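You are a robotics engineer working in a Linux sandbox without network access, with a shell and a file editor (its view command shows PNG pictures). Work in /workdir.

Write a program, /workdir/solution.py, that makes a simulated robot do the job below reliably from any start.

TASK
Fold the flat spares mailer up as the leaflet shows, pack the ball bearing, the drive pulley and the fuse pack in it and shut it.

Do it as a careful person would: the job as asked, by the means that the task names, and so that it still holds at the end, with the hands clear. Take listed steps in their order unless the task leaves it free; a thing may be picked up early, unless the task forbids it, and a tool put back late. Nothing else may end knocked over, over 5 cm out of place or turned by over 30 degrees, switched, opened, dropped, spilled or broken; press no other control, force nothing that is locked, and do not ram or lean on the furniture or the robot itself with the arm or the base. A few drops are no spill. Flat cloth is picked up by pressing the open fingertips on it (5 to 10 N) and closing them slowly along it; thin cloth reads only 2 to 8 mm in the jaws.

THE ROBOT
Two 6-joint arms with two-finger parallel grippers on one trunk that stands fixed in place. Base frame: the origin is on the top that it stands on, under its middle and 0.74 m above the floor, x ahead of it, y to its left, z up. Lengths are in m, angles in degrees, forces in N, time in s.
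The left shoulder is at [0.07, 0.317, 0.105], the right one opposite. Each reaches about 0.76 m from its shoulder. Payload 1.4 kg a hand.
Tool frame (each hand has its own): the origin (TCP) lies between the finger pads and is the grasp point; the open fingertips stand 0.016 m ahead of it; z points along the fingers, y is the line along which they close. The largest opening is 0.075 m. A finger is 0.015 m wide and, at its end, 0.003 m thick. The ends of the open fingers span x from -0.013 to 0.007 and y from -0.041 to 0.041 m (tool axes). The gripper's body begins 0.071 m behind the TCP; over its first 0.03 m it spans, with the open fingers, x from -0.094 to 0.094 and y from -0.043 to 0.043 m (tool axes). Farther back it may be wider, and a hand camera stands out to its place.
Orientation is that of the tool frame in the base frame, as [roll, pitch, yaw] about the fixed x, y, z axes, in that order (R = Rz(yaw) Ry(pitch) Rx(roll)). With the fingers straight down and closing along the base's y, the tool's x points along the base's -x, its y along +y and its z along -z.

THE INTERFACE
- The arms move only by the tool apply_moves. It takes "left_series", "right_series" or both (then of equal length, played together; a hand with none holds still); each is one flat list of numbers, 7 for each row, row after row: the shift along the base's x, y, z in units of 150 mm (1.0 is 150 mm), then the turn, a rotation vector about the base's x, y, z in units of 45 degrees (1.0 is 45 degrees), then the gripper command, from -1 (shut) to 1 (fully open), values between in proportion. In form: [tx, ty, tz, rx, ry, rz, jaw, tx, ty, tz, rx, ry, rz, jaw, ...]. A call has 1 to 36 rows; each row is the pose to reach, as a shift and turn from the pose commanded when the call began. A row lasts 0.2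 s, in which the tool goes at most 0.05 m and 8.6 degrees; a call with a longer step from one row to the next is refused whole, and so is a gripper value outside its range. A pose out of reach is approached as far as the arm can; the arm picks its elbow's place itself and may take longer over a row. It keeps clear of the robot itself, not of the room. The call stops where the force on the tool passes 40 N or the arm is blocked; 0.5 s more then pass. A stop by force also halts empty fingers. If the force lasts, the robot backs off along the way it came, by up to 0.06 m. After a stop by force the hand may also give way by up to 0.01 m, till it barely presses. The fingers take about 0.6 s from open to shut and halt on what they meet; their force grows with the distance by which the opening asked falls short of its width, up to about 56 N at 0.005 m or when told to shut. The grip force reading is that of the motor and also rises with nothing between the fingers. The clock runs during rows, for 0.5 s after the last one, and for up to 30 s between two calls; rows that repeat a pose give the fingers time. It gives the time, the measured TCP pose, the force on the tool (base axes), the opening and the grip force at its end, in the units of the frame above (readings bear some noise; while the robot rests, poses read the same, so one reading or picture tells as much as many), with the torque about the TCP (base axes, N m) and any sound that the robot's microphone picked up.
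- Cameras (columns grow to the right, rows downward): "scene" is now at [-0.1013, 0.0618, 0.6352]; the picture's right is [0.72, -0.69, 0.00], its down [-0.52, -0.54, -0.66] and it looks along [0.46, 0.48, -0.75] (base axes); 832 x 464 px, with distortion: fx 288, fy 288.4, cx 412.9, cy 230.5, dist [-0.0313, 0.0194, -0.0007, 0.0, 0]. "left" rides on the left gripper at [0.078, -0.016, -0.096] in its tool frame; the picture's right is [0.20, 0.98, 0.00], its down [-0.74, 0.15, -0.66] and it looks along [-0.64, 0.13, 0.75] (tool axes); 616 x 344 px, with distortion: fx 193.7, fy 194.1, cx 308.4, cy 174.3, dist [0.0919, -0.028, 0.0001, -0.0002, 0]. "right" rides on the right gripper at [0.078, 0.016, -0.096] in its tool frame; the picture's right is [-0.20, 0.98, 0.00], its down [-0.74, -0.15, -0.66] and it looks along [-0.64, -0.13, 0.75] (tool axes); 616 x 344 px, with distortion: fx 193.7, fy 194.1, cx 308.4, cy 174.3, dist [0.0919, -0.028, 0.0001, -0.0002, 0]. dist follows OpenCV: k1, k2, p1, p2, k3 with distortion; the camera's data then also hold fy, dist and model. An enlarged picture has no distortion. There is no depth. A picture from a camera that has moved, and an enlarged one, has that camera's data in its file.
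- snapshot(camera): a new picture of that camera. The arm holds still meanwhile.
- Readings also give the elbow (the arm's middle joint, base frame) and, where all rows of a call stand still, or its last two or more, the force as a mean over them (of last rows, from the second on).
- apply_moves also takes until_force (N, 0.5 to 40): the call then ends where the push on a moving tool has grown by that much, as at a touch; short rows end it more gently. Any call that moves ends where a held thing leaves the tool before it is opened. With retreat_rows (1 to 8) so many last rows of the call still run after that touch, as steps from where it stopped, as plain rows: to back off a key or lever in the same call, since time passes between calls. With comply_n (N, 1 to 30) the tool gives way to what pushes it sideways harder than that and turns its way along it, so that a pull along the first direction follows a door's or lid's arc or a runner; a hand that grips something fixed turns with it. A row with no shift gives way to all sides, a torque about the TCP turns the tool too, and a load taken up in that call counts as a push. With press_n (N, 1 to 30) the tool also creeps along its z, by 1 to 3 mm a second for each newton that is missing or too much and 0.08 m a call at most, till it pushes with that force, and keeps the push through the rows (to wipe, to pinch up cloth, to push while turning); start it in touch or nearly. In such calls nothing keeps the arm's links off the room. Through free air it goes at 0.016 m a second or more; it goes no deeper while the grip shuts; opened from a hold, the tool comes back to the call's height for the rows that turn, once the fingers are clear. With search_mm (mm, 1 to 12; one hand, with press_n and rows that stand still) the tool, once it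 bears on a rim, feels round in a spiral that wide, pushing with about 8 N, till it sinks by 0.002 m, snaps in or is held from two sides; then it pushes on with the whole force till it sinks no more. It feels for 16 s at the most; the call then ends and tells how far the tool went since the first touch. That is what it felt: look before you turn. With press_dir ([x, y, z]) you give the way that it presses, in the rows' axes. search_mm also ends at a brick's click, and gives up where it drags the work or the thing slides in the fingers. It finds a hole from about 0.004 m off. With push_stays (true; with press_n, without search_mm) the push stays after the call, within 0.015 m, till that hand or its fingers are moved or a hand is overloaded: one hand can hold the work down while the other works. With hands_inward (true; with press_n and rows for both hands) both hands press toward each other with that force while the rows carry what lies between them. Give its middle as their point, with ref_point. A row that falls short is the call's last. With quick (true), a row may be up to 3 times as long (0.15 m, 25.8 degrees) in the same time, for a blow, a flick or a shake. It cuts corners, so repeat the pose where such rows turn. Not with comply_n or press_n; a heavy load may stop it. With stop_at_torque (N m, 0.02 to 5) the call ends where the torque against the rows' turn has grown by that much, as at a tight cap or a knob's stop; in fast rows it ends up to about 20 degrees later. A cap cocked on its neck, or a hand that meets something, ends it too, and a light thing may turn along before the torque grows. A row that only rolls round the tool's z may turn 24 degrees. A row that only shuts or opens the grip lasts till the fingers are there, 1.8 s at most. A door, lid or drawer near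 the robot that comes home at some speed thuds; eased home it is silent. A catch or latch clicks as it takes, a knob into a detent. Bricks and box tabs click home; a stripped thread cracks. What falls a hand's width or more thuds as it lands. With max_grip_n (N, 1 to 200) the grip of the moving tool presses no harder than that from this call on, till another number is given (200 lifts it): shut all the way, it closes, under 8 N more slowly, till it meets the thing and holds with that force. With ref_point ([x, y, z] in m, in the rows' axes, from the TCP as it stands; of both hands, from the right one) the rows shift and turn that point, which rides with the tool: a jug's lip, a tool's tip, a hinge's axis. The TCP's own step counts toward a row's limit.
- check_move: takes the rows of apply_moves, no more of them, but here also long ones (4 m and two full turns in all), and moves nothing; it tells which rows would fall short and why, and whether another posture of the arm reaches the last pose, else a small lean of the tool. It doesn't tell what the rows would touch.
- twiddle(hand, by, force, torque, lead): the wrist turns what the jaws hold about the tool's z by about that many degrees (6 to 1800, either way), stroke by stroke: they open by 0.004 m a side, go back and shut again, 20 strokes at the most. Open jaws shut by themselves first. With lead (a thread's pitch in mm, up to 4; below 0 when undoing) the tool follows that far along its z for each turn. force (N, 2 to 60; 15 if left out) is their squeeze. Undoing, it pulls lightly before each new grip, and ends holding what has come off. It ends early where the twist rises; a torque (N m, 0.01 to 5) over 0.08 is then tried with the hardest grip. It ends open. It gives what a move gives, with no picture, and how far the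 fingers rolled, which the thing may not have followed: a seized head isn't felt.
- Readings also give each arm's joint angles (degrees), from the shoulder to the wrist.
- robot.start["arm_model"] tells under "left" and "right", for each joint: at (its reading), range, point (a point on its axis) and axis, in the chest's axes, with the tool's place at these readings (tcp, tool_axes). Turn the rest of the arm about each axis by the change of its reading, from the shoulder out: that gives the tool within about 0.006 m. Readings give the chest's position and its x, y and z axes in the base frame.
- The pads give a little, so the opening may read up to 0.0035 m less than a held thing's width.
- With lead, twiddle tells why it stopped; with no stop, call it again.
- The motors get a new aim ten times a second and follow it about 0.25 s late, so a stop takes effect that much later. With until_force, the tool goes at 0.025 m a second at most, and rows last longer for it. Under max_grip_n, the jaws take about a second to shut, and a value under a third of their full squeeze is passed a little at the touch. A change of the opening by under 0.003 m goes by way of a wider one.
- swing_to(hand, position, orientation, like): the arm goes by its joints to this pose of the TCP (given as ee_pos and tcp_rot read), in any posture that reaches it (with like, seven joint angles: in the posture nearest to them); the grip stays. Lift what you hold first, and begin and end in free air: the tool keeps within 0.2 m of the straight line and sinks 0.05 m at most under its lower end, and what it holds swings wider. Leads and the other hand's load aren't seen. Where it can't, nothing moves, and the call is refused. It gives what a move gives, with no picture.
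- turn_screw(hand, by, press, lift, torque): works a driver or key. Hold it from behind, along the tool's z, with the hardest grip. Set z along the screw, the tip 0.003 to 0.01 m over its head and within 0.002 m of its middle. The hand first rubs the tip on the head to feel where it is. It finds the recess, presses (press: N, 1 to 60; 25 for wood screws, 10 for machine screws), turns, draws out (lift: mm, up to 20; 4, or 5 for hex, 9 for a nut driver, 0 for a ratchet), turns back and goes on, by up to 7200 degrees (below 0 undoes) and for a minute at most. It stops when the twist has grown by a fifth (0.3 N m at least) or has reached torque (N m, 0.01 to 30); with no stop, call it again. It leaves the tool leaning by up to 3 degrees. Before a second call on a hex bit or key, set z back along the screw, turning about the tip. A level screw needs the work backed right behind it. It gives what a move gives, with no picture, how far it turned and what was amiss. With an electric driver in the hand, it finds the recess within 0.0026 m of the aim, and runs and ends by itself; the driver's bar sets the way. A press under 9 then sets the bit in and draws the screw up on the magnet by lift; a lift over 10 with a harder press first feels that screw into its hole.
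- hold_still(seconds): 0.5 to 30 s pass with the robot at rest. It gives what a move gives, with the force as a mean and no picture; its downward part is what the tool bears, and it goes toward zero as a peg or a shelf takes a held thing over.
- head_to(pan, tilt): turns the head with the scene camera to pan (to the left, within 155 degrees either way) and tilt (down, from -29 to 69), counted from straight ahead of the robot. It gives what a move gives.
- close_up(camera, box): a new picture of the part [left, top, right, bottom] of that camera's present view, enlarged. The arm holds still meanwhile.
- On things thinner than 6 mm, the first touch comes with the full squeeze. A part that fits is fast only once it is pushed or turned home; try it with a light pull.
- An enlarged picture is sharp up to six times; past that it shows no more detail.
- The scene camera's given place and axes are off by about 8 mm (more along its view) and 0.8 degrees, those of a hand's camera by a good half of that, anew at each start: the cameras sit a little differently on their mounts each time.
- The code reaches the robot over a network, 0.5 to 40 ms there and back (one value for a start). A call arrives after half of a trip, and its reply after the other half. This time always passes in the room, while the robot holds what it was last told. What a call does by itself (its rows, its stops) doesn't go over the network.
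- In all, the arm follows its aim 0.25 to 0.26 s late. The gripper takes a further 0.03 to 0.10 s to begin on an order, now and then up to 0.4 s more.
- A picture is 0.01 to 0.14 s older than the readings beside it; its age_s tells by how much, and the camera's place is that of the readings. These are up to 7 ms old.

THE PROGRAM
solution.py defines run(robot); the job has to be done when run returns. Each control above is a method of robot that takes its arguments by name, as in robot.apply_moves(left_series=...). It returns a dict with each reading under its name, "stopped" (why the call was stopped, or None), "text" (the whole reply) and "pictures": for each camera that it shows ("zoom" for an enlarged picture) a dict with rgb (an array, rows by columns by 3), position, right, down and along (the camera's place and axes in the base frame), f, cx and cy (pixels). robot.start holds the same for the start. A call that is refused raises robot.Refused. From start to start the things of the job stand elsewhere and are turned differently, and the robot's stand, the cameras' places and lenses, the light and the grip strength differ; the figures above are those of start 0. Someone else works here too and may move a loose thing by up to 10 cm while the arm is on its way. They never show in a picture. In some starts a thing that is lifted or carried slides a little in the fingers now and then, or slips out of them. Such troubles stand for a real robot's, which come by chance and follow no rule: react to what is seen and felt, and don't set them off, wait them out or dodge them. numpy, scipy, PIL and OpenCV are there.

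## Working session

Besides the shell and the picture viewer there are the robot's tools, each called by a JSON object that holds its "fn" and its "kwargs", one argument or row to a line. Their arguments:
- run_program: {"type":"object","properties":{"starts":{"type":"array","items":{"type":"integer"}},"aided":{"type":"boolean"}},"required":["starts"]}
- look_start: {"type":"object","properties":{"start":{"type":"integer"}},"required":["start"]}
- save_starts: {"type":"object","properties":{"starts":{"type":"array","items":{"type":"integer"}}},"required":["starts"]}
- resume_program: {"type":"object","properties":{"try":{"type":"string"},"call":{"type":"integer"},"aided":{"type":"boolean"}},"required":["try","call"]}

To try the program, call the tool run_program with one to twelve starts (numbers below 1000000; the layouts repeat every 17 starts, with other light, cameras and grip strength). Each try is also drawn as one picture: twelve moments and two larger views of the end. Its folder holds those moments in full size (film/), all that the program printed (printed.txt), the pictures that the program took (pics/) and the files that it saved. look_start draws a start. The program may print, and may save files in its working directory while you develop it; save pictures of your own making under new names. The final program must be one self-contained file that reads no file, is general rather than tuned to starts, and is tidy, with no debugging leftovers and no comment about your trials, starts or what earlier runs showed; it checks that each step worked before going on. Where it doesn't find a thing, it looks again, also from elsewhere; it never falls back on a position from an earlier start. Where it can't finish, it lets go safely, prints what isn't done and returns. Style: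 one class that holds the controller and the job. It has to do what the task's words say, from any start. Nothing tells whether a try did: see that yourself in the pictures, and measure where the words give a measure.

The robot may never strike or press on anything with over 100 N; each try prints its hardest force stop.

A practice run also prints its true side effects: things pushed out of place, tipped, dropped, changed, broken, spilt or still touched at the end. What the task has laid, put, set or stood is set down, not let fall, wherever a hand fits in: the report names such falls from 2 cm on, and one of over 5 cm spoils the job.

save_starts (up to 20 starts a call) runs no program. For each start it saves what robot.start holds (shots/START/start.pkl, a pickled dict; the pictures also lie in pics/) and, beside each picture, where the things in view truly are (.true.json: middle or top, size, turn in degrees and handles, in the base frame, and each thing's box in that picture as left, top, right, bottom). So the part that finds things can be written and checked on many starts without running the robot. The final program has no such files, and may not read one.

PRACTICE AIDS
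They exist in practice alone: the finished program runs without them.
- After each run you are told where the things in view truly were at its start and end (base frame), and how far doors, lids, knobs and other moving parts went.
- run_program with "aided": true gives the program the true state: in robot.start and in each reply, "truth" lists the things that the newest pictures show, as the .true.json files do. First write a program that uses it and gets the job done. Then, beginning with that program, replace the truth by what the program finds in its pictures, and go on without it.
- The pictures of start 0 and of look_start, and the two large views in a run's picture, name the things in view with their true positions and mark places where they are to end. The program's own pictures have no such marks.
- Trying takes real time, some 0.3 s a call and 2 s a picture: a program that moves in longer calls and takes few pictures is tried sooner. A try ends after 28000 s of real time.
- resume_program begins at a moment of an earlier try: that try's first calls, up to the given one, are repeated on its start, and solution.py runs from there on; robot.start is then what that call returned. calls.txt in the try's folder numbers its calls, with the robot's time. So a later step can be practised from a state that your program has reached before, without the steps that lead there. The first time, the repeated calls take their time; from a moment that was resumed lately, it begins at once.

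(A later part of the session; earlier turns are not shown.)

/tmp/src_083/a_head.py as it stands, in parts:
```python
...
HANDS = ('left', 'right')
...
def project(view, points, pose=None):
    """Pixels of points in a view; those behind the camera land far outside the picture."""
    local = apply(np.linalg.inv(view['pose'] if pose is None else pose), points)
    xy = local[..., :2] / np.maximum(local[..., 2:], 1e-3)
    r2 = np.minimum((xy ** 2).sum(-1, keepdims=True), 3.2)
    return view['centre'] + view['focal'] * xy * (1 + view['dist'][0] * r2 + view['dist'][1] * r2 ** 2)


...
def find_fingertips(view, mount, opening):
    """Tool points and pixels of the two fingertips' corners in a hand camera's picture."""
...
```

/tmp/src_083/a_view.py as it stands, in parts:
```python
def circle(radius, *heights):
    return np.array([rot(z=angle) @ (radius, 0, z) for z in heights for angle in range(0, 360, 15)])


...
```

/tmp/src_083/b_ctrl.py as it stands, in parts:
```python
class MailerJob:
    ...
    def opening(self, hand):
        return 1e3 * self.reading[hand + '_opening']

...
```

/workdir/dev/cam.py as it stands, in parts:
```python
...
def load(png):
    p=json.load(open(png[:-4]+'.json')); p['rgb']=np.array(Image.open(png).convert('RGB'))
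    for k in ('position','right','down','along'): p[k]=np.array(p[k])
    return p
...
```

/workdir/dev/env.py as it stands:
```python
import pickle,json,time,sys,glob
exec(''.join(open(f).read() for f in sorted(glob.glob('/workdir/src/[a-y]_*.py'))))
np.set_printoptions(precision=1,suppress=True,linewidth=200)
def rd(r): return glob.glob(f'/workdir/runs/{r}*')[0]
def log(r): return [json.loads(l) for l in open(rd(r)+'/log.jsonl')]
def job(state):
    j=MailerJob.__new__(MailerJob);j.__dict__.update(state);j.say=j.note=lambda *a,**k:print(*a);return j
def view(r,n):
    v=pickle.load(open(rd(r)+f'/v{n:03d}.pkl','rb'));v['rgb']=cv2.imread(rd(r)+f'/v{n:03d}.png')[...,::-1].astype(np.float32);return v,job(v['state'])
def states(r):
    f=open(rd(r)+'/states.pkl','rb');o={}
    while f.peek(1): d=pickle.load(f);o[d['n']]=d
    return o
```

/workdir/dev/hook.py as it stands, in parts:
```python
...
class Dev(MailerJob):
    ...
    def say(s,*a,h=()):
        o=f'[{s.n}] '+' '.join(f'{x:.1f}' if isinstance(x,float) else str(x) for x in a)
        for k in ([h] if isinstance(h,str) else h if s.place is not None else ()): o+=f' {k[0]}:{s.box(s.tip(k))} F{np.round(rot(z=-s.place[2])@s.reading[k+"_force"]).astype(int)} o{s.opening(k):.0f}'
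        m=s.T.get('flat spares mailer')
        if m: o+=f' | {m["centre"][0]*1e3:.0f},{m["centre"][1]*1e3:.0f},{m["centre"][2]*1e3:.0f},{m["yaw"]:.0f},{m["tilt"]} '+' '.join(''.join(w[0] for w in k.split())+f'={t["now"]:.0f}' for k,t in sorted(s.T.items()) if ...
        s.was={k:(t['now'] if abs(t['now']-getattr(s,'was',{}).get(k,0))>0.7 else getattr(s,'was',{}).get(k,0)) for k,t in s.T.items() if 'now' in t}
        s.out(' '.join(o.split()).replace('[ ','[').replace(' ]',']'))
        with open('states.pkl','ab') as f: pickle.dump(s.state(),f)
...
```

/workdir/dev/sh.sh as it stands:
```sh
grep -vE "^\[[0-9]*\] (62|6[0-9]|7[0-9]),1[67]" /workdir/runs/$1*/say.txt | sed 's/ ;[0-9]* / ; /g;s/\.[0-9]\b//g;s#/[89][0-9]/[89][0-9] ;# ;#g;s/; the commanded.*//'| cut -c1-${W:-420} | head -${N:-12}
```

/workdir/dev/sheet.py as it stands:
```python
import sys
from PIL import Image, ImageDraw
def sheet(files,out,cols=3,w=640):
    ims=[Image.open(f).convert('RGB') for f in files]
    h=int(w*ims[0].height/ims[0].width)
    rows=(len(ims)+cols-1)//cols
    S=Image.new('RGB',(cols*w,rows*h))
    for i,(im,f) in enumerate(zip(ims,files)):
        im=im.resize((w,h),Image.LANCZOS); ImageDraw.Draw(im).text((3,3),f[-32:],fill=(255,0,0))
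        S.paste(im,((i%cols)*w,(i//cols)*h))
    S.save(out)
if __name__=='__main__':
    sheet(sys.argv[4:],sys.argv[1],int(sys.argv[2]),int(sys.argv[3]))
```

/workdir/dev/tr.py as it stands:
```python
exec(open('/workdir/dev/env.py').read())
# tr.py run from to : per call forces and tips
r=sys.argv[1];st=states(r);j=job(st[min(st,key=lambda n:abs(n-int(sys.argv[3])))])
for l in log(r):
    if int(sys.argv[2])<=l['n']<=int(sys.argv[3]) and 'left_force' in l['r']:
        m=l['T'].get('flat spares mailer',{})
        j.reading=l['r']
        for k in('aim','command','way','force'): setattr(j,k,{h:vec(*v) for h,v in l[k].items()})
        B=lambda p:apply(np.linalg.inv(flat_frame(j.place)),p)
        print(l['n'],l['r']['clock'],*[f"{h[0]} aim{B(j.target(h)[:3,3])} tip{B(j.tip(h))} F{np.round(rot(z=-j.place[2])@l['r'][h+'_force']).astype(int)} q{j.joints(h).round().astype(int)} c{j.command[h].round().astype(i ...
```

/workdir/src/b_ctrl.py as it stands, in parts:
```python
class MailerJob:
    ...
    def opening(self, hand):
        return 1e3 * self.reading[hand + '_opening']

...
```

```bash
cd /workdir; ls runs/083_start5/pics | tail -3; ls runs/083_start5/pics | wc -l; sed -n 444,449p runs/083_start5/calls.txt | cut -c1-150; python3 dev/tr.py 083_start5 446 449 right;  python3 dev/tr.py 083_start14 442 443 right; python3 dev/tr.py 083_start28 455 456 right; for a in "4 423" "8 535" "9 451" "15 446" "16 445" "18 491"; do set -- $a; python3 dev/tr.py 083_start$1 $2 $2 right; done
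```

```text
625_zoom.png
633_zoom.json
633_zoom.png
218
444 1042.3 s apply_moves
445 1043.0 s apply_moves
446 1047.3 s apply_moves
447 1048.7 s apply_moves
448 1050.0 s apply_moves
449 1051.3 s apply_moves
446 1047.3 r aim[ 61.9 191.5  67.6] tip[ 67.6 195.6  67.9] F[ 5 -9 -1] q[15 34 80 41 52 -7] c[ -1  -6 111  78   0  -4]
447 1048.7 r aim[ 60.8 166.9  99.9] tip[ 64.8 171.9  96. ] F[1 7 1] q[ 17  24  89  38  52 -18] c[16 36 79 40 52 -5]
448 1050.0 r aim[ 59.6 134.  123.7] tip[ 64.6 135.7 122.7] F[2 8 3] q[ 19  12 100  36  52 -29] c[ 18  23  90  38  54 -19]
449 1051.3 r aim[ 58.5  95.7 136.9] tip[ 59.5  90.4 133.7] F[0 7 2] q[ 22   1 113  32  52 -41] c[ 20  11 102  35  53 -31]
442 1068.8 r aim[ 45.  171.   91.6] tip[ 49.3 174.5  91.1] F[3 2 3] q[15 29 87 35 51 -5] c[  2 -12 115  75  -3   2]
443 1070.2 r aim[ 48.2 138.5 119.2] tip[ 44.7 136.4 118.1] F[-1  7  0] q[ 17  19  95  34  53 -17] c[16 30 88 34 52 -4]
455 1049.5 r aim[ 45.3 168.2  94.7] tip[ 51.2 172.7  95.6] F[ 5 -4  0] q[15 30 85 39 54 -3] c[ -2  -8 113  77  -1   0]
456 1050.8 r aim[ 48.5 135.9 120.8] tip[ 52.1 143.6 119. ] F[1 9 2] q[ 17  21  93  37  54 -14] c[17 32 85 38 54 -1]
423 1014.6 r aim[ 44.9 172.4  90. ] tip[ 41.8 166.   88.6] F[ 2 -7 -1] q[18 36 78 43 54 -2] c[ -1  -4 109  77  -2   1]
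535 1173.4 r aim[ 44.9 171.7  90.8] tip[ 41.9 169.7  93.9] F[1 1 3] q[16 35 78 43 54 -8] c[  0  -2 107  76  -2  -1]
451 1073.5 r aim[ 45.2 169.4  93.4] tip[ 42.9 166.2  93.8] F[ 1 -6  0] q[17 33 82 37 54 -4] c[ -1  -9 113  77   2  -2]
446 1041.9 r aim[ 44.9 171.7  90.8] tip[ 42.6 168.4  95.7] F[1 1 2] q[ 18  46  60  58  54 -11] c[  2  -1 106  80  -1   0]
445 1069.7 r aim[ 45.  170.9  91.7] tip[ 41.9 164.3  92. ] F[  2 -10  -1] q[17 31 86 35 53  2] c[ -2  -7 111  77   1   0]
491 1093.5 r aim[ 44.7 174.1  88.1] tip[ 42.  168.8  89.3] F[ 2 -2  2] q[16 39 75 46 56 -3] c[ -2  -5 110  78  -1   1]
```

```bash
cd /workdir; for s in 28 5 14; do echo == $s; awk '/OK 7/{f=1} f' runs/083_start$s/say.txt | python3 -c "
import sys,re
best=None
for l in list(sys.stdin)[4:]:
    m=re.match(r' *obs(\d+) .*\] (-?\d+) ',l)
    if m:
        if best and best[1]!=m[1]: print(best[2],end='');best=None
        if not best or int(m[2])>best[0]: best=(int(m[2]),m[1],l)
        continue
    if best: print(best[2],end='');best=None
    print(l,end='')
" | sed 's/ ;[0-9]* / ; /g;s/\.[0-9]\b//g;s/ F[-0-9,]*//g;s/; the commanded.*//' | head -16 | cut -c1-330; done
```

```text
== 28
  >>474 stopped in row 3 (right hand): the arm was blocked
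[474] 52,-2,111 91/34/78/91/90 ; 52,-5,107 91/37/78/91/90 ; 52,-0,104 85/43/78/91/90 ; 52,13,111 76/46/80/91/90 ; | 201,35,2,-91,0 bw=18 l=80 lf=89
[474] TROUBLE shut_lid stopped in row 3 (right hand): the arm was blocked
  >>475 stopped in row 1 (right hand): the held thing left the tool
obs484 [292 38 -91] err[97 -3 -0. ] -0 0.81 back=39+46 lid=40+52 flap=74+10
obs485 [195 41 -91] err[ 0 0 -0] 153 1.00 back=39+3 lid=40-4 flap=74-1
[485] AGAIN shut | 202,36,2,-92,0 bw=39 l=40 lf=74
[485] recentre [78 -22 1] | 202,36,2,-92,0
obs489 [275 18. -89] err[ 0 -0 0. ] 208 1.00
[497] 93,70,126 46/56/74/92/89 ; 92,31,124 65/55/74/92/89 ; 70,-4,122 65/55/74/91/89 ; 62,-33,110 38/55/74/91/89 ; 59,-41,100 38/55/74/91/89 ; | 299,27,2,-76,0 bw=38 l=55 wt=84
[501] 54,-87,90 38/55/74/91/89 ; 56,-76,87 38/55/74/91/89 ; 57,-77,82 38/55/74/91/89 ; 58,-72,78 38/55/74/91/89 ; | 299,27,2,-76,0
[509] 58,-77,66 38/55/74/91/89 ; 59,-77,59 38/55/74/91/89 ; 57,-76,55 38/55/74/91/89 ; 58,-80,52 38/55/74/91/89 ; 59,-76,55 38/55/74/91/89 ; 58,-78,53 38/55/74/91/89 ; 58,-76,45 38/55/74/91/89 ; | 299,28,2,-76,0
[510] low r:[59 -44 43][-1 -1 4] o42 | 299,28,2,-76,0
[511] 50,-70,78 38/55/74/91/89 ; | 299,28,2,-76,0
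obs515 [292 33 -76] err[ 0. -0 -0] 193 1.00 back=38+3 lid=39-4 flap=74+0
[515] AGAIN shut | 299,28,2,-76,0 l=39
== 5
[467] 50,-4,106 90/38/110/91/89 ; 51,-7,102 90/41/111/91/89 ; 49,-3,97 91/41/119/91/89 ; 46,6,102 90/33/113/91/89 ; 46,14,98 91/28/125/91/89 ; 46,23,97 90/24/136/91/89 ; 47,31,91 77/41/137/91/89 ; | 278,29,1,-96,0 bw=77 l=41 lf=137 rlw=80
[468] low r:[31. 18 90][3 2 13] o43 | 277,32,1,-96,0 bw=71 l=48
[469] 47,30,99 87/24/141/91/89 ; | 249,28,2,-96,0 bw=87 l=24 lf=141 rlw=70
  >>470 stopped in row 3 (right hand): the held thing left the tool
obs476 [276 -13 -93] err[82 69 43] -54 0.54 back=22+65 lid=15+80 flap=82+3
obs477 [ 194. -83 -137] err[ 0 -0 -0] 124 1.00 back=22+2 lid=15-2 flap=82-2
[477] AGAIN shut | 202,-89,2,-138,0 bw=22 l=15 lf=82 rlw=62
[477] recentre [76 109. 47] | 202,-89,2,-138,0
obs481 [ 240 51. -100] err[ 0 -0 -0] 165 1.00
[492] 68,158,103 39/20/82/92/90 ; 66,114,127 56/25/82/92/90 ; 65,68,133 72/30/82/92/90 ; 59,29,128 87/34/82/92/90 ; 60,28,128 87/35/82/92/90 ; 58,13,120 90/40/82/92/90 ; 56,12,118 91/41/82/92/90 ; 54,12,117 91/41/82/92/90 ; | 252,47,2,-99,0 bw=91 llw=84 l=41 rlw=85 wt=82
[496] 51,-27,112 91/41/82/92/90 ; 52,-11,114 90/37/95/92/90 ; 52,-9,111 90/37/108/92/90 ; 52,-7,108 90/39/118/92/90 ; | 250,46,1,-100,0 l=39 lf=118
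  >>502 stopped in row 3 (right hand): the held thing left the tool
[505] 52,-9,104 90/41/116/92/90 ; 50,-7,100 90/41/112/92/90 ; 49,-4,97 90/41/115/92/90 ; 48,4,101 86/41/118/92/90 ; 48,5,93 91/41/142/92/90 ; 46,7,93 90/40/147/92/90 ; 43,10,89 85/46/145/92/90 ; | 240,67,1,-102,0 bw=85 llw=82 l=46 lf=145 rlw=83
[506] low r:[21 -3 90][5 -2 16] o44 | 240,69,1,-102,0 bw=84 iw=97 l=46
[507] 45,13,100 91/33/146/92/90 ; | 221,66,2,-103,0 bw=91 l=33 lf=146
  >>508 stopped in row 3 (right hand): the held thing left the tool
== 14
[463] 47,-7,104 90/40/108/92/90 ; 47,-8,101 91/41/110/92/90 ; 45,-4,97 91/41/117/92/90 ; 43,-1,96 90/40/124/92/90 ; 43,3,92 91/41/141/92/90 ; 42,6,92 91/40/148/92/90 ; 38,9,88 88/42/148/92/90 ; | 275,12,1,-93,0 bw=88 llw=84 l=42 lf=148 rlw=82
[464] low r:[20 -0 87][4 0 13] o43 | 269,16,1,-91,0 bw=91 l=36 lf=151 rlw=72
  >>465 stopped in row 6 (right hand): the held thing left the tool
[466] 37,31,95 88/25/150/92/90 ; | 227,3,2,-94,0 bw=88 l=25 lf=150 rlw=70
obs472 [309 0 -79] err[ 18. 167 90] -111 0.20 back=50+36 lid=21+71 flap=136-52
obs473 [ 279 -123 -44] err[-11 43 125] -25 0.73 back=49+37 lid=21+75 flap=137-47
[479] 107,100,70 -0/89/68/92/92 ; 105,100,68 -0/89/68/92/92 ; | 109,-121,50,-46,33 bw=-0 iw=97 l=89 lf=68 rs=92 wt=82
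[480] pressed r:[-13 -29 68][-2 1 25] o32 | 109,-121,51,-46,33
[480] TROUBLE press_lid the lid does not go down level | 109,-121,51,-46,33
obs485 [ 253 -108 -38] err[142 14 16] -44 0.51 back=18+70 lid=50+45 flap=88+2
obs486 [204. -63 -57] err[93. 59 -2] 6 0.85 back=18+72 lid=50+44 flap=88+2
[486] AGAIN shut | 117,-115,2,-55,0 bw=18 l=50 lf=88
[491] 4,54,50 18/50/88/92/92 ; 4,48,42 18/50/88/92/92 ; | 117,-115,2,-55,0
[492] pressed r:[3 -62 41][0 -1 2] o21 | 117,-115,2,-55,0
obs496 [209 -69. -64] err[98 54 -9] -1 0.87 back=18+70 lid=50+44 flap=88+2
obs497 [ 111 -122 -55. ] err[0 0 0. ] 113 1.00 back=18+9 lid=50-10 flap=88+1
```

```bash
cd /workdir; for s in 13 20 12 5 8 16 18; do echo == $s; grep -E "drag|spot|TROUBLE|park" runs/083_start$s/say.txt | sed 's/np.float[36][24]//g;s/\.[0-9]*//g;s/ l[a-z]*=.*//;s/ bw=.*//' | head -19 | cut -c1-70 | tr '\n' ';'; echo; done; grep -c sight runs/083_start13/say.txt; grep sight runs/083_start13/say.txt | tail -4;  grep sight runs/083_start20/say.txt | tail -4; python3 dev/sheet.py /tmp/s.png 3 500 runs/083_start13/map.png runs/083_start20/map.png runs/083_start12/map.png; cat runs/083*/say.txt | grep -E "^ *obs" | python3 -c "
import sys,re,numpy as np
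G=[];B=[]
for l in sys.stdin:
    m=re.search(r'err\[(.*?)\] (-?\d+) ([\d.]+)',l);e=np.array(m[1].split(),float)
    (G if abs(e).max()<4 else B).append((int(m[2]),float(m[3])))
print(np.percentile(G,[0,1,5,10,50],axis=0).T,np.percentile(B,[50,90,95,100],axis=0).T)"
```

```text
== 13
[26] spot [280 15 -90] | 223,242,2,95,0;[43] park ((34), (288), (444), 40) | 223,242,2,95,0;[52] drag [167 -218 0] 175 | 223,242,2,95,0;[64] drag [44 -68 0] -174 | 350,74,2,85,0;[76] drag [-82 -11 0] -165 | 488,12,2,76,0;[86] drag [-121 -31 0] -150 | 524,18,1,60,0;[97] drag [-46 -31 0] -165 | 454,30,2,75,0;[107] drag [-117 -28 0] -148 | 519,13,1,58,0;[118] drag [-46 -28 0] -162 | 454,26,2,73,0;[128] drag [-117 -27 0] -146 | 519,12,2,57,0;[139] drag [-47 -33 0] -162 | 455,31,2,73,0;[149] drag [-122 -29 0] -147 | 523,14,1,57,0;[160] drag [-49 -35 0] -163 | 457,33,2,74,0;[170] drag [-121 -29 0] -148 | 523,15,1,58,0;[181] drag [-50 -37 0] -164 | 458,36,2,75,0;[193] drag [-125 -30 0] -148 | 527,17,1,59,0;[204] drag [-48 -31 0] -164 | 456,29,2,74,0;[216] drag [-119 -28 0] -147 | 522,14,1,58,0;[225] FAILED the blank would not come to the work spot | 457,32,2,74,0;
== 20
[25] spot [280 15 -90] | 251,-16,2,106,0;[44] park ((36), (304), (-404), 340) | 251,-16,2,106,0;[67] park ((37), (308), (400), 20) | 251,-16,2,106,0;[76] drag [141 56 0] 164 | 251,-16,2,106,0;[88] drag [6 -3 0] 162 | 386,41,2,108,0;[100] drag [9 10 0] 126 | 362,59,2,145,0;[109] drag [-6 14 0] 89 | 330,68,2,-179,0;[116] drag [-3 11 0] 89 | 330,68,2,-179,0;[123] drag [-2 11 0] 89 | 330,68,2,-179,0;[130] drag [-2 11 0] 89 | 330,68,2,-179,0;[137] drag [-2 11 0] 89 | 330,68,2,-179,0;[144] drag [-2 11 0] 89 | 330,68,2,-179,0;[151] drag [-2 11 0] 89 | 330,68,2,-179,0;[158] drag [-2 11 0] 89 | 330,68,2,-179,0;[165] drag [-2 11 0] 89 | 330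,68,2,-179,0;[172] drag [-2 11 0] 89 | 330,68,2,-179,0;[179] drag [-2 11 0] 89 | 330,68,2,-179,0;[186] drag [-2 11 0] 89 | 330,68,2,-179,0;[193] drag [-2 11 0] 89 | 330,68,2,-179,0;
== 12
[25] spot [277 30 -88] | 160,82,2,-65,0;[43] park ((34), (180), (-428), 340) | 160,83,2,-65,0;[45] TROUBLE <lambda> stopped in row 10 (right hand): the held thing l;[71] park ((34), (236), (-400), 280) | 160,83,2,-65,0;[79] drag [115 -64 0] -22 | 160,83,2,-65,0;[91] drag [8 -11 0] -21 | 274,28,2,-66,0;[102] drag [0 -11 0] -4 | 278,37,2,-83,0;[112] drag [-2 -1 0] -0 | 280,30,2,-87,0;[112] dragged | 280,30,2,-87,0;[140] drag [-5 1 0] -0 | 280,30,2,-87,0;[217] TROUBLE <lambda> the fingers missed the right back ear | 279,31,;[227] TROUBLE <lambda> the fingers missed the right back ear | 280,34,;[237] TROUBLE <lambda> the fingers missed the right back ear | 281,36,;
== 5
[27] spot [280 15 -90] | 223,298,2,98,0;[45] park ((30), (228), (576), 80) | 223,298,2,98,0;[54] drag [176 -274 0] 171 | 223,298,2,98,0;[65] drag [70 -173 0] -146 | 315,150,2,56,0;[77] drag [7 -1 0] -144 | 377,-12,2,54,0;[86] drag [-7 -9 0] -114 | 361,-25,2,24,0;[98] drag [-15 11 0] -82 | 333,-48,2,-8,0;[110] drag [9 -11 0] -61 | 294,-12,2,-28,0;[122] drag [8 -14 0] -10 | 280,27,2,-80,0;[132] drag [-3 0 0] 0 | 290,20,2,-91,0;[132] dragged | 290,20,2,-91,0;[160] drag [-10 -1 0] -0 | 290,20,2,-91,0;[570] TROUBLE shut_lid a hand fell short of its path | 148,118,2,-71,0;
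== 8
[27] spot [280 15 -90] | 293,279,2,105,0;[43] park ((39), (260), (508), 40) | 293,279,2,105,0;[73] park ((27), (220), (596), 60) | 293,279,2,105,0;[82] drag [110 -247 0] 165 | 293,279,2,105,0;[91] drag [-0 -26 0] 168 | 387,54,2,101,0;[100] drag [9 6 0] 125 | 361,62,2,145,0;[112] drag [4 6 0] 105 | 341,73,2,164,0;[124] drag [-10 -16 0] 90 | 340,95,2,179,0;[136] drag [-5 -24 0] 75 | 318,100,2,-166,0;[146] drag [3 9 0] 50 | 286,49,2,-141,0;[157] drag [8 12 0] 14 | 280,16,2,-105,0;[167] drag [5 7 0] 4 | 287,16,2,-94,0;[176] drag [1 2 0] 1 | 291,20,2,-91,0;[176] dragged | 291,20,2,-91,0;[204] drag [-10 -0 0] 1 | 291,20,2,-91,0;[436] TROUBLE put_in the drive pulley has moved | 286,7,2,-91,0;[454] TROUBLE put_in stopped in row 11 (left hand): the held thing lef;[467] TROUBLE put_in the drive pulley is no longer there | 286,7,2,-91;
== 16
[25] spot [280 15 -90] | 208,143,2,60,0;[41] park ((33), (236), (400), 40) | 208,143,2,60,0;[50] drag [182 -160 0] -150 | 208,143,2,60,0;[62] drag [3 -22 0] -140 | 374,9,2,50,0;[71] drag [4 -17 0] -103 | 341,-25,2,14,0;[83] drag [-18 15 0] -77 | 333,-56,2,-12,0;[95] drag [16 -15 0] -57 | 285,-14,2,-33,0;[107] drag [25 -14 0] -12 | 273,21,2,-78,0;[116] drag [5 -2 0] -4 | 293,14,2,-85,0;[127] drag [-3 0 0] -0 | 299,16,2,-90,0;[127] dragged | 299,16,2,-90,0;[155] drag [-16 1 0] -0 | 299,16,2,-90,0;[164] drag [-0 0 0] 0 | 282,17,2,-90,0;
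== 18
[25] spot [280 15 -90] | 145,-132,2,98,0;[32] TROUBLE <lambda> the drive pulley has moved | 145,-132,2,98,0;[55] park ((38), (376), (-404), 340) | 145,-132,2,98,0;[80] park ((36), (356), (392), 20) | 145,-132,2,98,0;[103] park ((34), (240), (400), 20) | 145,-132,2,98,0;[112] drag [250 159 0] 171 | 145,-132,2,98,0;[125] drag [11 6 0] 171 | 374,13,2,98,0 rbe=1 rfe=1;[137] drag [8 9 0] 124 | 363,58,2,145,0;[147] drag [-0 0 0] 90 | 330,82,2,180,0;[156] drag [-3 -2 0] 63 | 303,74,2,-154,0;[168] drag [29 2 0] 8 | 267,20,2,-99,0 wt=1;[180] drag [0 4 0] 2 | 294,15,2,-93,0;[180] dragged | 294,15,2,-93,0;[208] drag [-13 6 0] 2 | 294,15,2,-93,0;[217] drag [-1 1 0] 1 | 284,19,2,-91,0;
33
  (206) sight left [-0.3 -0.1 0.5 -0.2 0.1 -0. ] 185
  (207) sight right [-0.1 0.2 0.7 -0.2 -0. -0.1] 181
  (218) sight left [-0.5 -0.2 -1.2 -0.1 0.1 0.1] 119
  (219) sight right [ 0.3 1.7 -0.1 0.1 -0.2 0.2] 188
  (188) sight left [-0.8 11.3 15.5 0.7 -0.3 -0.5] 45
  (189) sight right [-0. 0.1 0. 0.2 -0.1 0.1] 144
  (195) sight left [-1.3 8.4 13.7 -0.3 -0.3 -0.3] 41
  (196) sight right [ 0.9 0. 0.2 -0.2 -0.1 -0. ] 155
[[  5.    26.    46.05  57.   160.  ]
 [  0.62   0.69   0.69   0.7    0.99]] [[-36.      17.7     28.75    56.    ]
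 [  0.565    0.747    0.8635   1.    ]]
```

View /tmp/s.png

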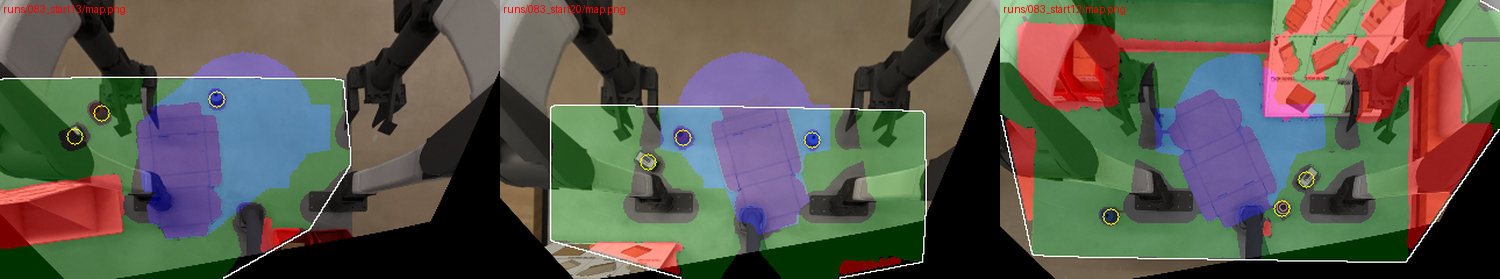

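```bash
cd /workdir; python3 dev/tr.py 083_start13 64 75 | sed 's/ q\[[^]]*\] c\[[^]]*\]//g;s/\.[0-9]*//g;s/  */ /g' | cut -c1-200; grep -E "sight" runs/083_start13/say.txt | head -8; python3 dev/tr.py 083_start8 100 111 | sed 's/ q\[[^]]*\] c\[[^]]*\]//g;s/\.[0-9]*//g;s/  */ /g' | cut -c1-200; sed -n 120,343p src/a_head.py | grep -A28 -E "def (pointing|find_fingertips|fit_outline|sag|deflection)" | head -130; python3 dev/sheet.py /tmp/s.png 3 616 runs/083_start20/v188.png runs/083_start20/v189.png runs/083_start20/v186.png runs/083_start13/v206.png runs/083_start13/v207.png runs/083_start13/v216.png
```

```text
65 97 l aim[ 86 310 63] tip[ 83 309 66] F[ 1 -5 2] r aim[-50 154 37 ] tip[-48 158 38] F[-7 4 -2]
68 105 l aim[ 88 146 3] tip[ 85 141 6] F[3 9 4] r aim[-104 197 3] tip[-132 211 -11] F[ 5 -4 1]
69 106 l aim[ 91 150 3] tip[ 88 142 7] F[-2 -4 7] r aim[-86 186 3] tip[-113 198 -10] F[-5 4 -2]
70 107 l aim[ 94 154 3] tip[ 85 142 7] F[-2 -4 6] r aim[-78 183 3] tip[-104 198 -10] F[-7 4 -1]
71 107 l aim[ 97 157 3] tip[ 86 142 7] F[-3 -5 6] r aim[-77 183 3] tip[-104 199 -10] F[-5 3 -1]
72 109 l aim[ 86 142 7] tip[ 83 142 6] F[2 7 1] r aim[-105 198 -10] tip[-112 200 -17] F[ 6 -3 0]
73 112 l aim[222 316 105 ] tip[224 317 107 ] F[ 0 -4 3] r aim[-105 198 -10] tip[-110 202 -17] F[ 5 -4 0]
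74 115 l aim[222 316 105 ] tip[222 316 106] F[-2 -4 2] r aim[-358 168 105 ] tip[-361 167 106] F[ 2 -3 3]
  (30) sight left [ 9.2 6.8 -3.6 2.2 -1.3 1.2] 149
  (54) sight left [-1.8 2.9 3.5 -0.1 -0.5 -0.2] 171
  (55) sight right [-16.7 3.7 4.3 -0.6 0.8 -4.3] 180
  (66) sight left [-2.1 4.3 3.8 -1.4 0.4 0.3] 199
  (67) sight right [ 0.6 3.6 3.8 -0.2 0.1 0.1] 185
  (78) sight left [-1.8 1.2 0.2 -0.5 0.1 0.2] 184
  (79) sight right [ 0.6 1. -1.4 0.1 -0.1 0.2] 164
  (88) sight left [-3.2 2.5 1.3 -0.1 -0.1 0. ] 120
101 135 l aim[ 3 39 57] tip[ 3 42 56] F[ 8 -3 -2] r aim[ 63 233 58] tip[ 66 232 59] F[-5 -3 2]
104 143 l aim[12 41 3] tip[19 44 4] F[-2 -2 4] r aim[-131 179 3] tip[-135 177 0] F[8 7 2]
105 144 l aim[ 7 40 3] tip[17 41 3] F[ 8 -3 4] r aim[-129 181 3] tip[-134 177 1] F[-6 -2 6]
106 145 l aim[ 1 40 3] tip[17 40 3] F[ 9 -3 5] r aim[-126 184 3] tip[-135 179 1] F[-5 -2 4]
107 145 l aim[-3 39 3] tip[16 40 3] F[ 8 -4 5] r aim[-124 186 3] tip[-135 178 1] F[-5 -5 4]
108 146 l aim[17 42 3] tip[19 44 4] F[-6 1 4] r aim[-134 177 1] tip[-133 174 0] F[6 4 1]
109 150 l aim[ 147 -194 105 ] tip[ 147 -195 106] F[-5 0 2] r aim[-134 177 1] tip[-135 176 0] F[6 6 2]
110 153 l aim[ 147 -194 105 ] tip[ 147 -194 106] F[-5 0 3] r aim[ -7 384 105 ] tip[ -7 386 105] F[-4 -2 2]
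def pointing(turn=0.0, lean=0.0, toward=0.0):
    """Tool axes: fingers down and turned about the vertical, then leant to point toward a heading."""
    return rot(z=toward) @ rot(y=-lean) @ rot(z=turn - toward) @ np.diag([-1.0, 1, -1])


def folding(panel, angles):
    """Takes a panel's points from the flat blank to where they are with the creases at these angles."""
    if panel == 'base':
        return np.eye(4)
    parent, x, y, outward = CREASES[panel]
    pivot, axis = vec(x, y, CARD / 2), rot(z=outward) @ (0, -1, 0)
    return folding(parent, angles) @ frame(pivot, rot(*angles[panel] * axis)) @ frame(-pivot)


def along_polygon(corners, step):
    """Points spread along a closed polygon, with the polygon's direction at each."""
    points, directions = [], []
    for a, b in zip(corners, np.roll(corners, -1, 0)):
        count = int(norm(b - a) / step)
        points += [a + (b - a) * (i + 0.5) / count for i in range(count)]
        directions += [unit(b - a)] * count
    return np.array(points), np.array(directions)


def arm_chain(hand, q):
    """A point on each joint's axis, the axes, and the nominal fingertip pose at joint angles q."""
    point, axes, pivots, spindles = ARM_BASE[hand], np.eye(3), [], []
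    for angle, (spindle, link) in zip(q - (0, 0, 90, 0, 0, 0), LINKS):
        pivots.append(point)
--
def deflection(hand, q, force, at):
    """How far the motors give under a force at the tool point `at`."""
    return np.degrees(levers(hand, q, at) @ force / JOINT_STIFFNESS)


def sag(hand, q):
    """How far the links bend, unseen by the motors, under the hand's weight."""
    return LINK_FLEX * deflection(hand, q, HAND_WEIGHT, HAND_CENTRE)


def base_shift(hand, errors):
    return frame(ARM_BASE[hand]) @ nudge(errors[6:12]) @ frame(-ARM_BASE[hand])


def arm_pose(hand, q, errors, play=0.0):
    """Fingertip pose of an arm with these errors; `play` tells which way each motor bears."""
    return base_shift(hand, errors) @ forward(hand, q + errors[:6] + sag(hand, q) - JOINT_PLAY * play)


# ---------------------------------------------------------------- pictures

def project(view, points, pose=None):
    """Pixels of points in a view; those behind the camera land far outside the picture."""
    local = apply(np.linalg.inv(view['pose'] if pose is None else pose), points)
    xy = local[..., :2] / np.maximum(local[..., 2:], 1e-3)
    r2 = np.minimum((xy ** 2).sum(-1, keepdims=True), 3.2)
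    return view['centre'] + view['focal'] * xy * (1 + view['dist'][0] * r2 + view['dist'][1] * r2 ** 2)


def in_picture(view, pixels, border=4):
    return ((pixels > border) & (pixels < vec(*view['rgb'].shape[1::-1]) - 1 - border)).all(-1)


def sample(image, pixels):
--
def fit_outline(view, camera_in_box, spread, reaches):
    """Fits the flat blank's outline over the unknowns of camera_in_box(unknowns).

    Gives the unknowns, their covariance and the number of outline points that match.
    """
    points, directions = map(np.vstack, zip(*[along_polygon(cut, 4) for cut in [OUTLINE, *CUTOUTS]]))
    brown = cv2.GaussianBlur(view['rgb'][..., 0] - view['rgb'][..., 2], (0, 0), 0.8)
    grey = view['rgb'].mean(-1)
    x = np.zeros(len(spread))
    for reach in reaches:
        pixels, normals = edge_normals(view, points, directions, camera_in_box(x))
        edges, drops = steepest_drop(brown, pixels, normals, reach)
        good = (drops > 12) & in_picture(view, pixels)
        good &= sample(grey, edges + 5 * normals) > 0.5 * sample(grey, edges - 4 * normals)
        spacing = norm(project(view, points + directions, camera_in_box(x)) - pixels)
        normals *= np.sqrt(spacing.clip(0, 1))[:, None]

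        def misfit(x):
            gaps = (project(view, points[good], camera_in_box(x)) - edges[good]) * normals[good]
            return np.append(gaps.sum(1), 0.3 * x / spread)

        fit = least_squares(misfit, x, loss='cauchy', f_scale=reach / 6, x_scale=spread, max_nfev=15)
        x = fit.x
    covariance = np.linalg.inv(3 * fit.jac.T @ fit.jac + np.diag(spread ** -2.0))
    return x, covariance, int((abs(fit.fun[:-len(x)]) < 0.8).sum())


MAP_STEP = 4.0
MAP_GRID = np.stack(np.meshgrid(np.arange(-200, 760, MAP_STEP), np.arange(-860, 860, MAP_STEP)), -1)
--
def find_fingertips(view, mount, opening):
    """Tool points and pixels of the two fingertips' corners in a hand camera's picture."""
    light = cv2.GaussianBlur(view['rgb'].max(-1), (0, 0), 0.7)
    found = []
    for side in (-1, 1):
        corner = vec(5, side * (opening / 2 + 1), 0)
        tip, root = project(view, [corner, corner + (-6, 6 * side, -42)], mount)
        way, length = unit(tip - root), norm(tip - root)
        across = way[::-1] * (-1, 1)
        u, v = np.meshgrid(np.linspace(-0.5, 0.5, 201) * length, np.linspace(0, 1.5, 301) * length)
        pixels = root + u[..., None] * across + v[..., None] * way
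        patch = sample(light, pixels)
        dark, bright = np.percentile(patch[:60], 15), np.median(patch[200:])
        _, labels = cv2.connectedComponents((patch < (dark + bright) / 2).astype(np.uint8))
        if bright < 1.6 * dark or not labels[0].any():
            continue
        rows, columns = np.nonzero(labels == np.bincount(labels[0])[1:].argmax() + 1)
        end = rows > rows.max() - 8
        if 100 < rows.max() < 295 and np.ptp(columns[end]) < 30:
            found.append((corner, pixels[rows.max(), int(round(columns[end].mean()))]))
    return found
```

View /tmp/s.png

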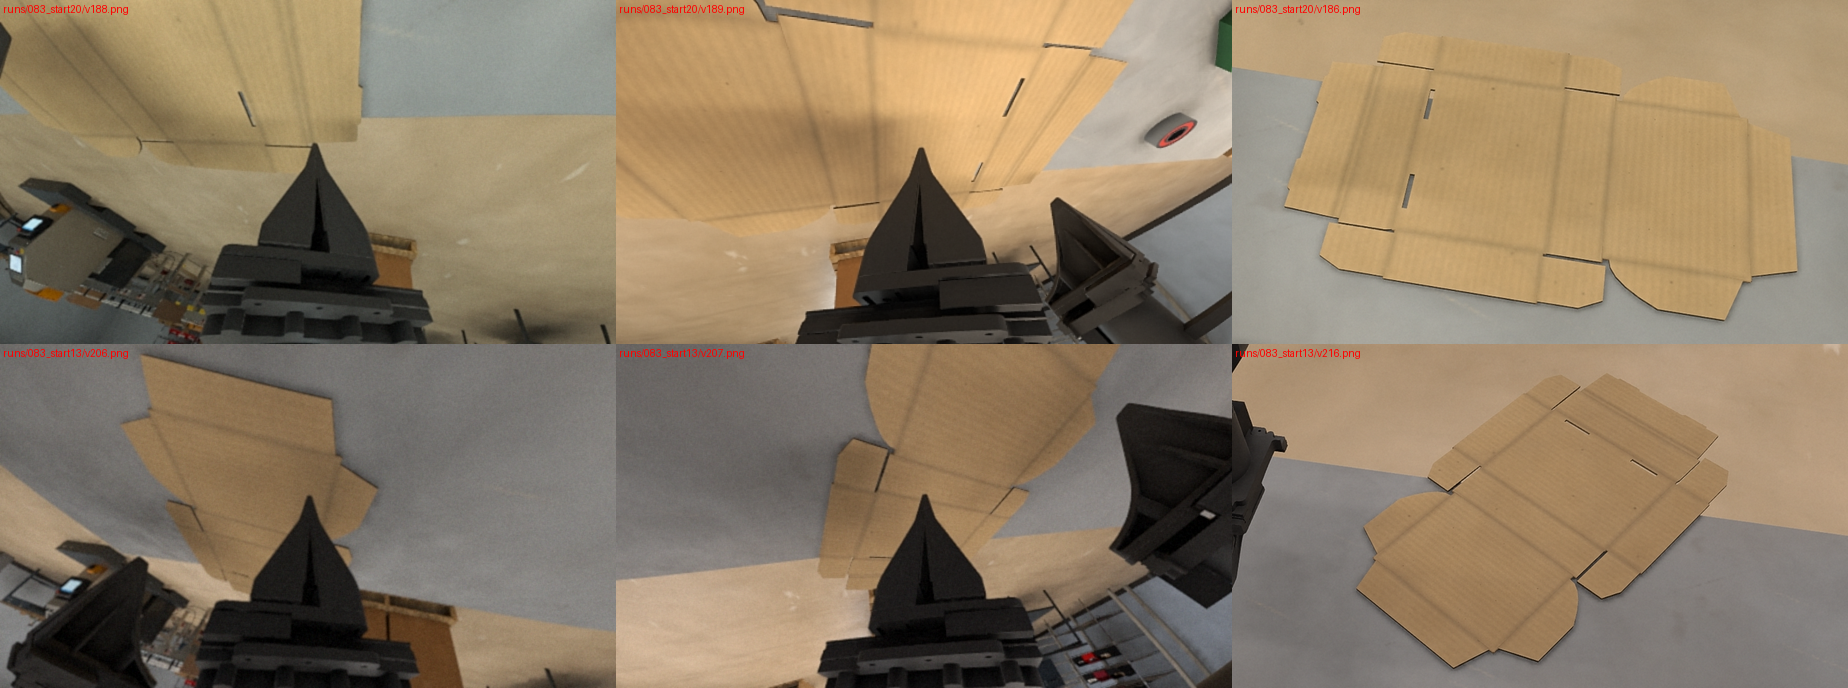

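```bash
cd /workdir; python3 - <<'E'
exec(open('/workdir/dev/env.py').read())
S=states('083_start13')
for n in (52,64,76,86,216):
    for h in HANDS: print(n,h,S[n]['errors'][h],len(S[n]['fingertips'][h]),len(S[n]['sightings'][h]),S[n]['point'][h])
for r in (4,5,8,9,12,14,15,16,18,20,28):
    S=states(f'083_start{r}');d=S[max(S)];print(r,*[(d['errors'][h][12:15],len(d['fingertips'][h])) for h in HANDS])
for l in log('083_start13'):
    if 64<l['n']<73: print(l['n'],l['c'],l['r'].get('right_ee_pos'),l['r'].get('left_ee_pos'),l['r'].get('right_joint angles'))
E
```

```text
52 left [-0.8  0.2 -0.1 -0.1  1.9  0.7  1.  -3.4  0.6  0.2 -0.1 -0.2  1.5 -1.3 -5.   0.1  0.   0.2] 2 1 [0. 0. 0.]
52 right [0. 0. 0. 0. 0. 0. 0. 0. 0. 0. 0. 0. 0. 0. 0. 0. 0. 0.] 0 0 [0. 0. 0.]
64 left [-1.  -0.2  0.1  0.4  1.2  0.5  5.5 -2.1 -1.   0.5 -0.4 -0.2  0.6 -0.  -3.8  0.2 -0.   0.2] 2 2 [0. 0. 0.]
64 right [ -0.8   0.8   0.3  -0.1  -1.6  -4.3  10.6  -2.9  -2.8  -0.2   0.   -0.2   3.8  -1.  -17.2   0.1   0.2  -0.3] 2 1 [0. 0. 0.]
76 left [-0.4  1.  -0.4  0.2  2.4  1.1  2.2 -5.5  4.1 -0.4 -0.7 -0.1 -0.4 -1.4  1.2 -0.3 -0.1  0.3] 2 3 [0. 0. 0.]
76 right [  0.3   1.   -0.1  -0.2  -1.6  -3.2  39.1  -6.4 -22.8  -0.5   0.2   0.1   9.4   1.4 -45.1  -0.1   0.1  -0.2] 2 2 [0. 0. 0.]
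86 left [-0.3  1.1 -1.1  0.9  2.7  1.2  1.6 -6.4  2.2 -0.7 -0.7 -0.1 -0.8 -2.1  1.6 -0.4 -0.1  0.3] 2 4 [0. 0. 0.]
86 right [  0.1   1.4  -0.5   0.3  -1.5  -3.1  38.3  -5.3 -23.7  -0.4  -0.3   0.    8.8   1.4 -45.1  -0.1   0.2  -0.1] 2 3 [0. 0. 0.]
216 left [-1.1  0.8 -1.   1.3  2.9  0.1  6.3 -3.4  0.8 -0.7 -0.9 -0.3 -0.7 -2.8  1.  -0.7 -0.2  0.4] 2 16 [0. 0. 0.]
216 right [  0.    1.   -2.2   2.7  -1.3  -3.2  39.3  -4.  -38.2  -0.3  -1.2   0.    8.4   3.3 -45.5   0.7   0.2  -0.1] 2 15 [0. 0. 0.]
4 (array([-0. ,  2.6,  5.1]), 2) (array([-0.8,  5.9,  8.2]), 2)
5 (array([4.7, 3.8, 5.8]), 2) (array([2.1, 3. , 4. ]), 2)
8 (array([-0.3, -1. ,  3.7]), 4) (array([ 3.8, -1.3, -0.5]), 2)
9 (array([1.4, 1.4, 0.3]), 2) (array([2.8, 3.9, 3.5]), 2)
12 (array([ 0.8,  0.2, 12.8]), 2) (array([  1.4,   5.5, -15. ]), 4)
14 (array([-0.9, -3.2, -3.5]), 2) (array([-1.3,  2.3, -8.8]), 1)
15 (array([-2.5, -3.2,  5.9]), 2) (array([-2.8,  3.1, -0.3]), 2)
16 (array([1.9, 0.3, 2.7]), 2) (array([-4.3, -0.6,  0.6]), 2)
18 (array([ 1.8,  5.3, -2.8]), 4) (array([-4. ,  1.8,  2.6]), 4)
20 (array([-2. ,  3.3, -2.5]), 2) (array([ 1.2, -0.3,  4.2]), 2)
28 (array([-2.8,  2.7, -6.5]), 2) (array([-3.8, -1.6, -8.9]), 4)
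65 apply_moves [0.2905, 0.0038, 0.0894] [0.2122, 0.1687, 0.0794] [45.3, 18.7, 0.0, 91.8, 54.6, 80.1, 29.3]
66 snapshot None None None
67 snapshot None None None
68 apply_moves [0.217, -0.0615, 0.0364] [0.3767, 0.1285, 0.0204] [47.6, 7.9, 0.0, 117.2, 48.0, 82.3, 31.2]
69 apply_moves [0.2326, -0.0455, 0.0381] [0.3776, 0.1306, 0.0207] [47.3, 12.0, 0.0, 112.0, 48.7, 81.9, 31.0]
70 apply_moves [0.2367, -0.0386, 0.0379] [0.3773, 0.131, 0.0208] [47.6, 13.8, 0.0, 109.6, 49.5, 81.9, 31.0]
71 apply_moves [0.2352, -0.0376, 0.0382] [0.3772, 0.1317, 0.0209] [47.9, 13.9, 0.0, 109.6, 49.6, 81.9, 31.1]
72 apply_moves [0.2318, -0.0434, 0.0306] [0.3761, 0.1281, 0.0205] [47.8, 8.3, 0.0, 118.1, 41.0, 82.3, 31.6]
```

```bash
cd /workdir; cat > dev/tft.py <<'E'
exec(open('/workdir/dev/env.py').read())
ims=[]
for r in sys.argv[1:]:
  for d in sorted(glob.glob(f'/workdir/runs/{r}*')):
    for p in sorted(glob.glob(d+'/v0*.pkl')+glob.glob(d+'/v1*.pkl')):
        v=pickle.load(open(p,'rb'));h=v['camera']
        if h=='scene' or v['state']['reading'][h+'_opening']<.07: continue
        n=int(p[-7:-4])
        if not any(l.startswith(f'  ({n}) sight') for l in open(d+'/say.txt')): continue
        v['rgb']=cv2.imread(p[:-3]+'png')[...,::-1].astype(np.float32);j=job(v['state'])
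        F=find_fingertips(v,j.mount[h],j.opening(h));im=cv2.resize(v['rgb'][110:230,200:420,::-1].astype(np.uint8),None,fx=1.4,fy=1.4)
        for c,px in F:
            cv2.circle(im,tuple(((px-(200,110))*1.4).round().astype(int).tolist()),2,(0,255,0),-1)
            cv2.circle(im,tuple(((project(v,c,j.mount[h])-(200,110))*1.4).round().astype(int).tolist()),1,(0,0,255),-1)
        cv2.putText(im,f'{d[-7:]} {h[0]}{n}',(2,12),0,.45,(0,255,255));ims.append(im)
while len(ims)%6: ims.append(ims[0]*0)
cv2.imwrite('/tmp/s.png',np.vstack([np.hstack(ims[i:i+6]) for i in range(0,len(ims),6)]))
E
python3 dev/tft.py 083
```

```text
(no output)
```

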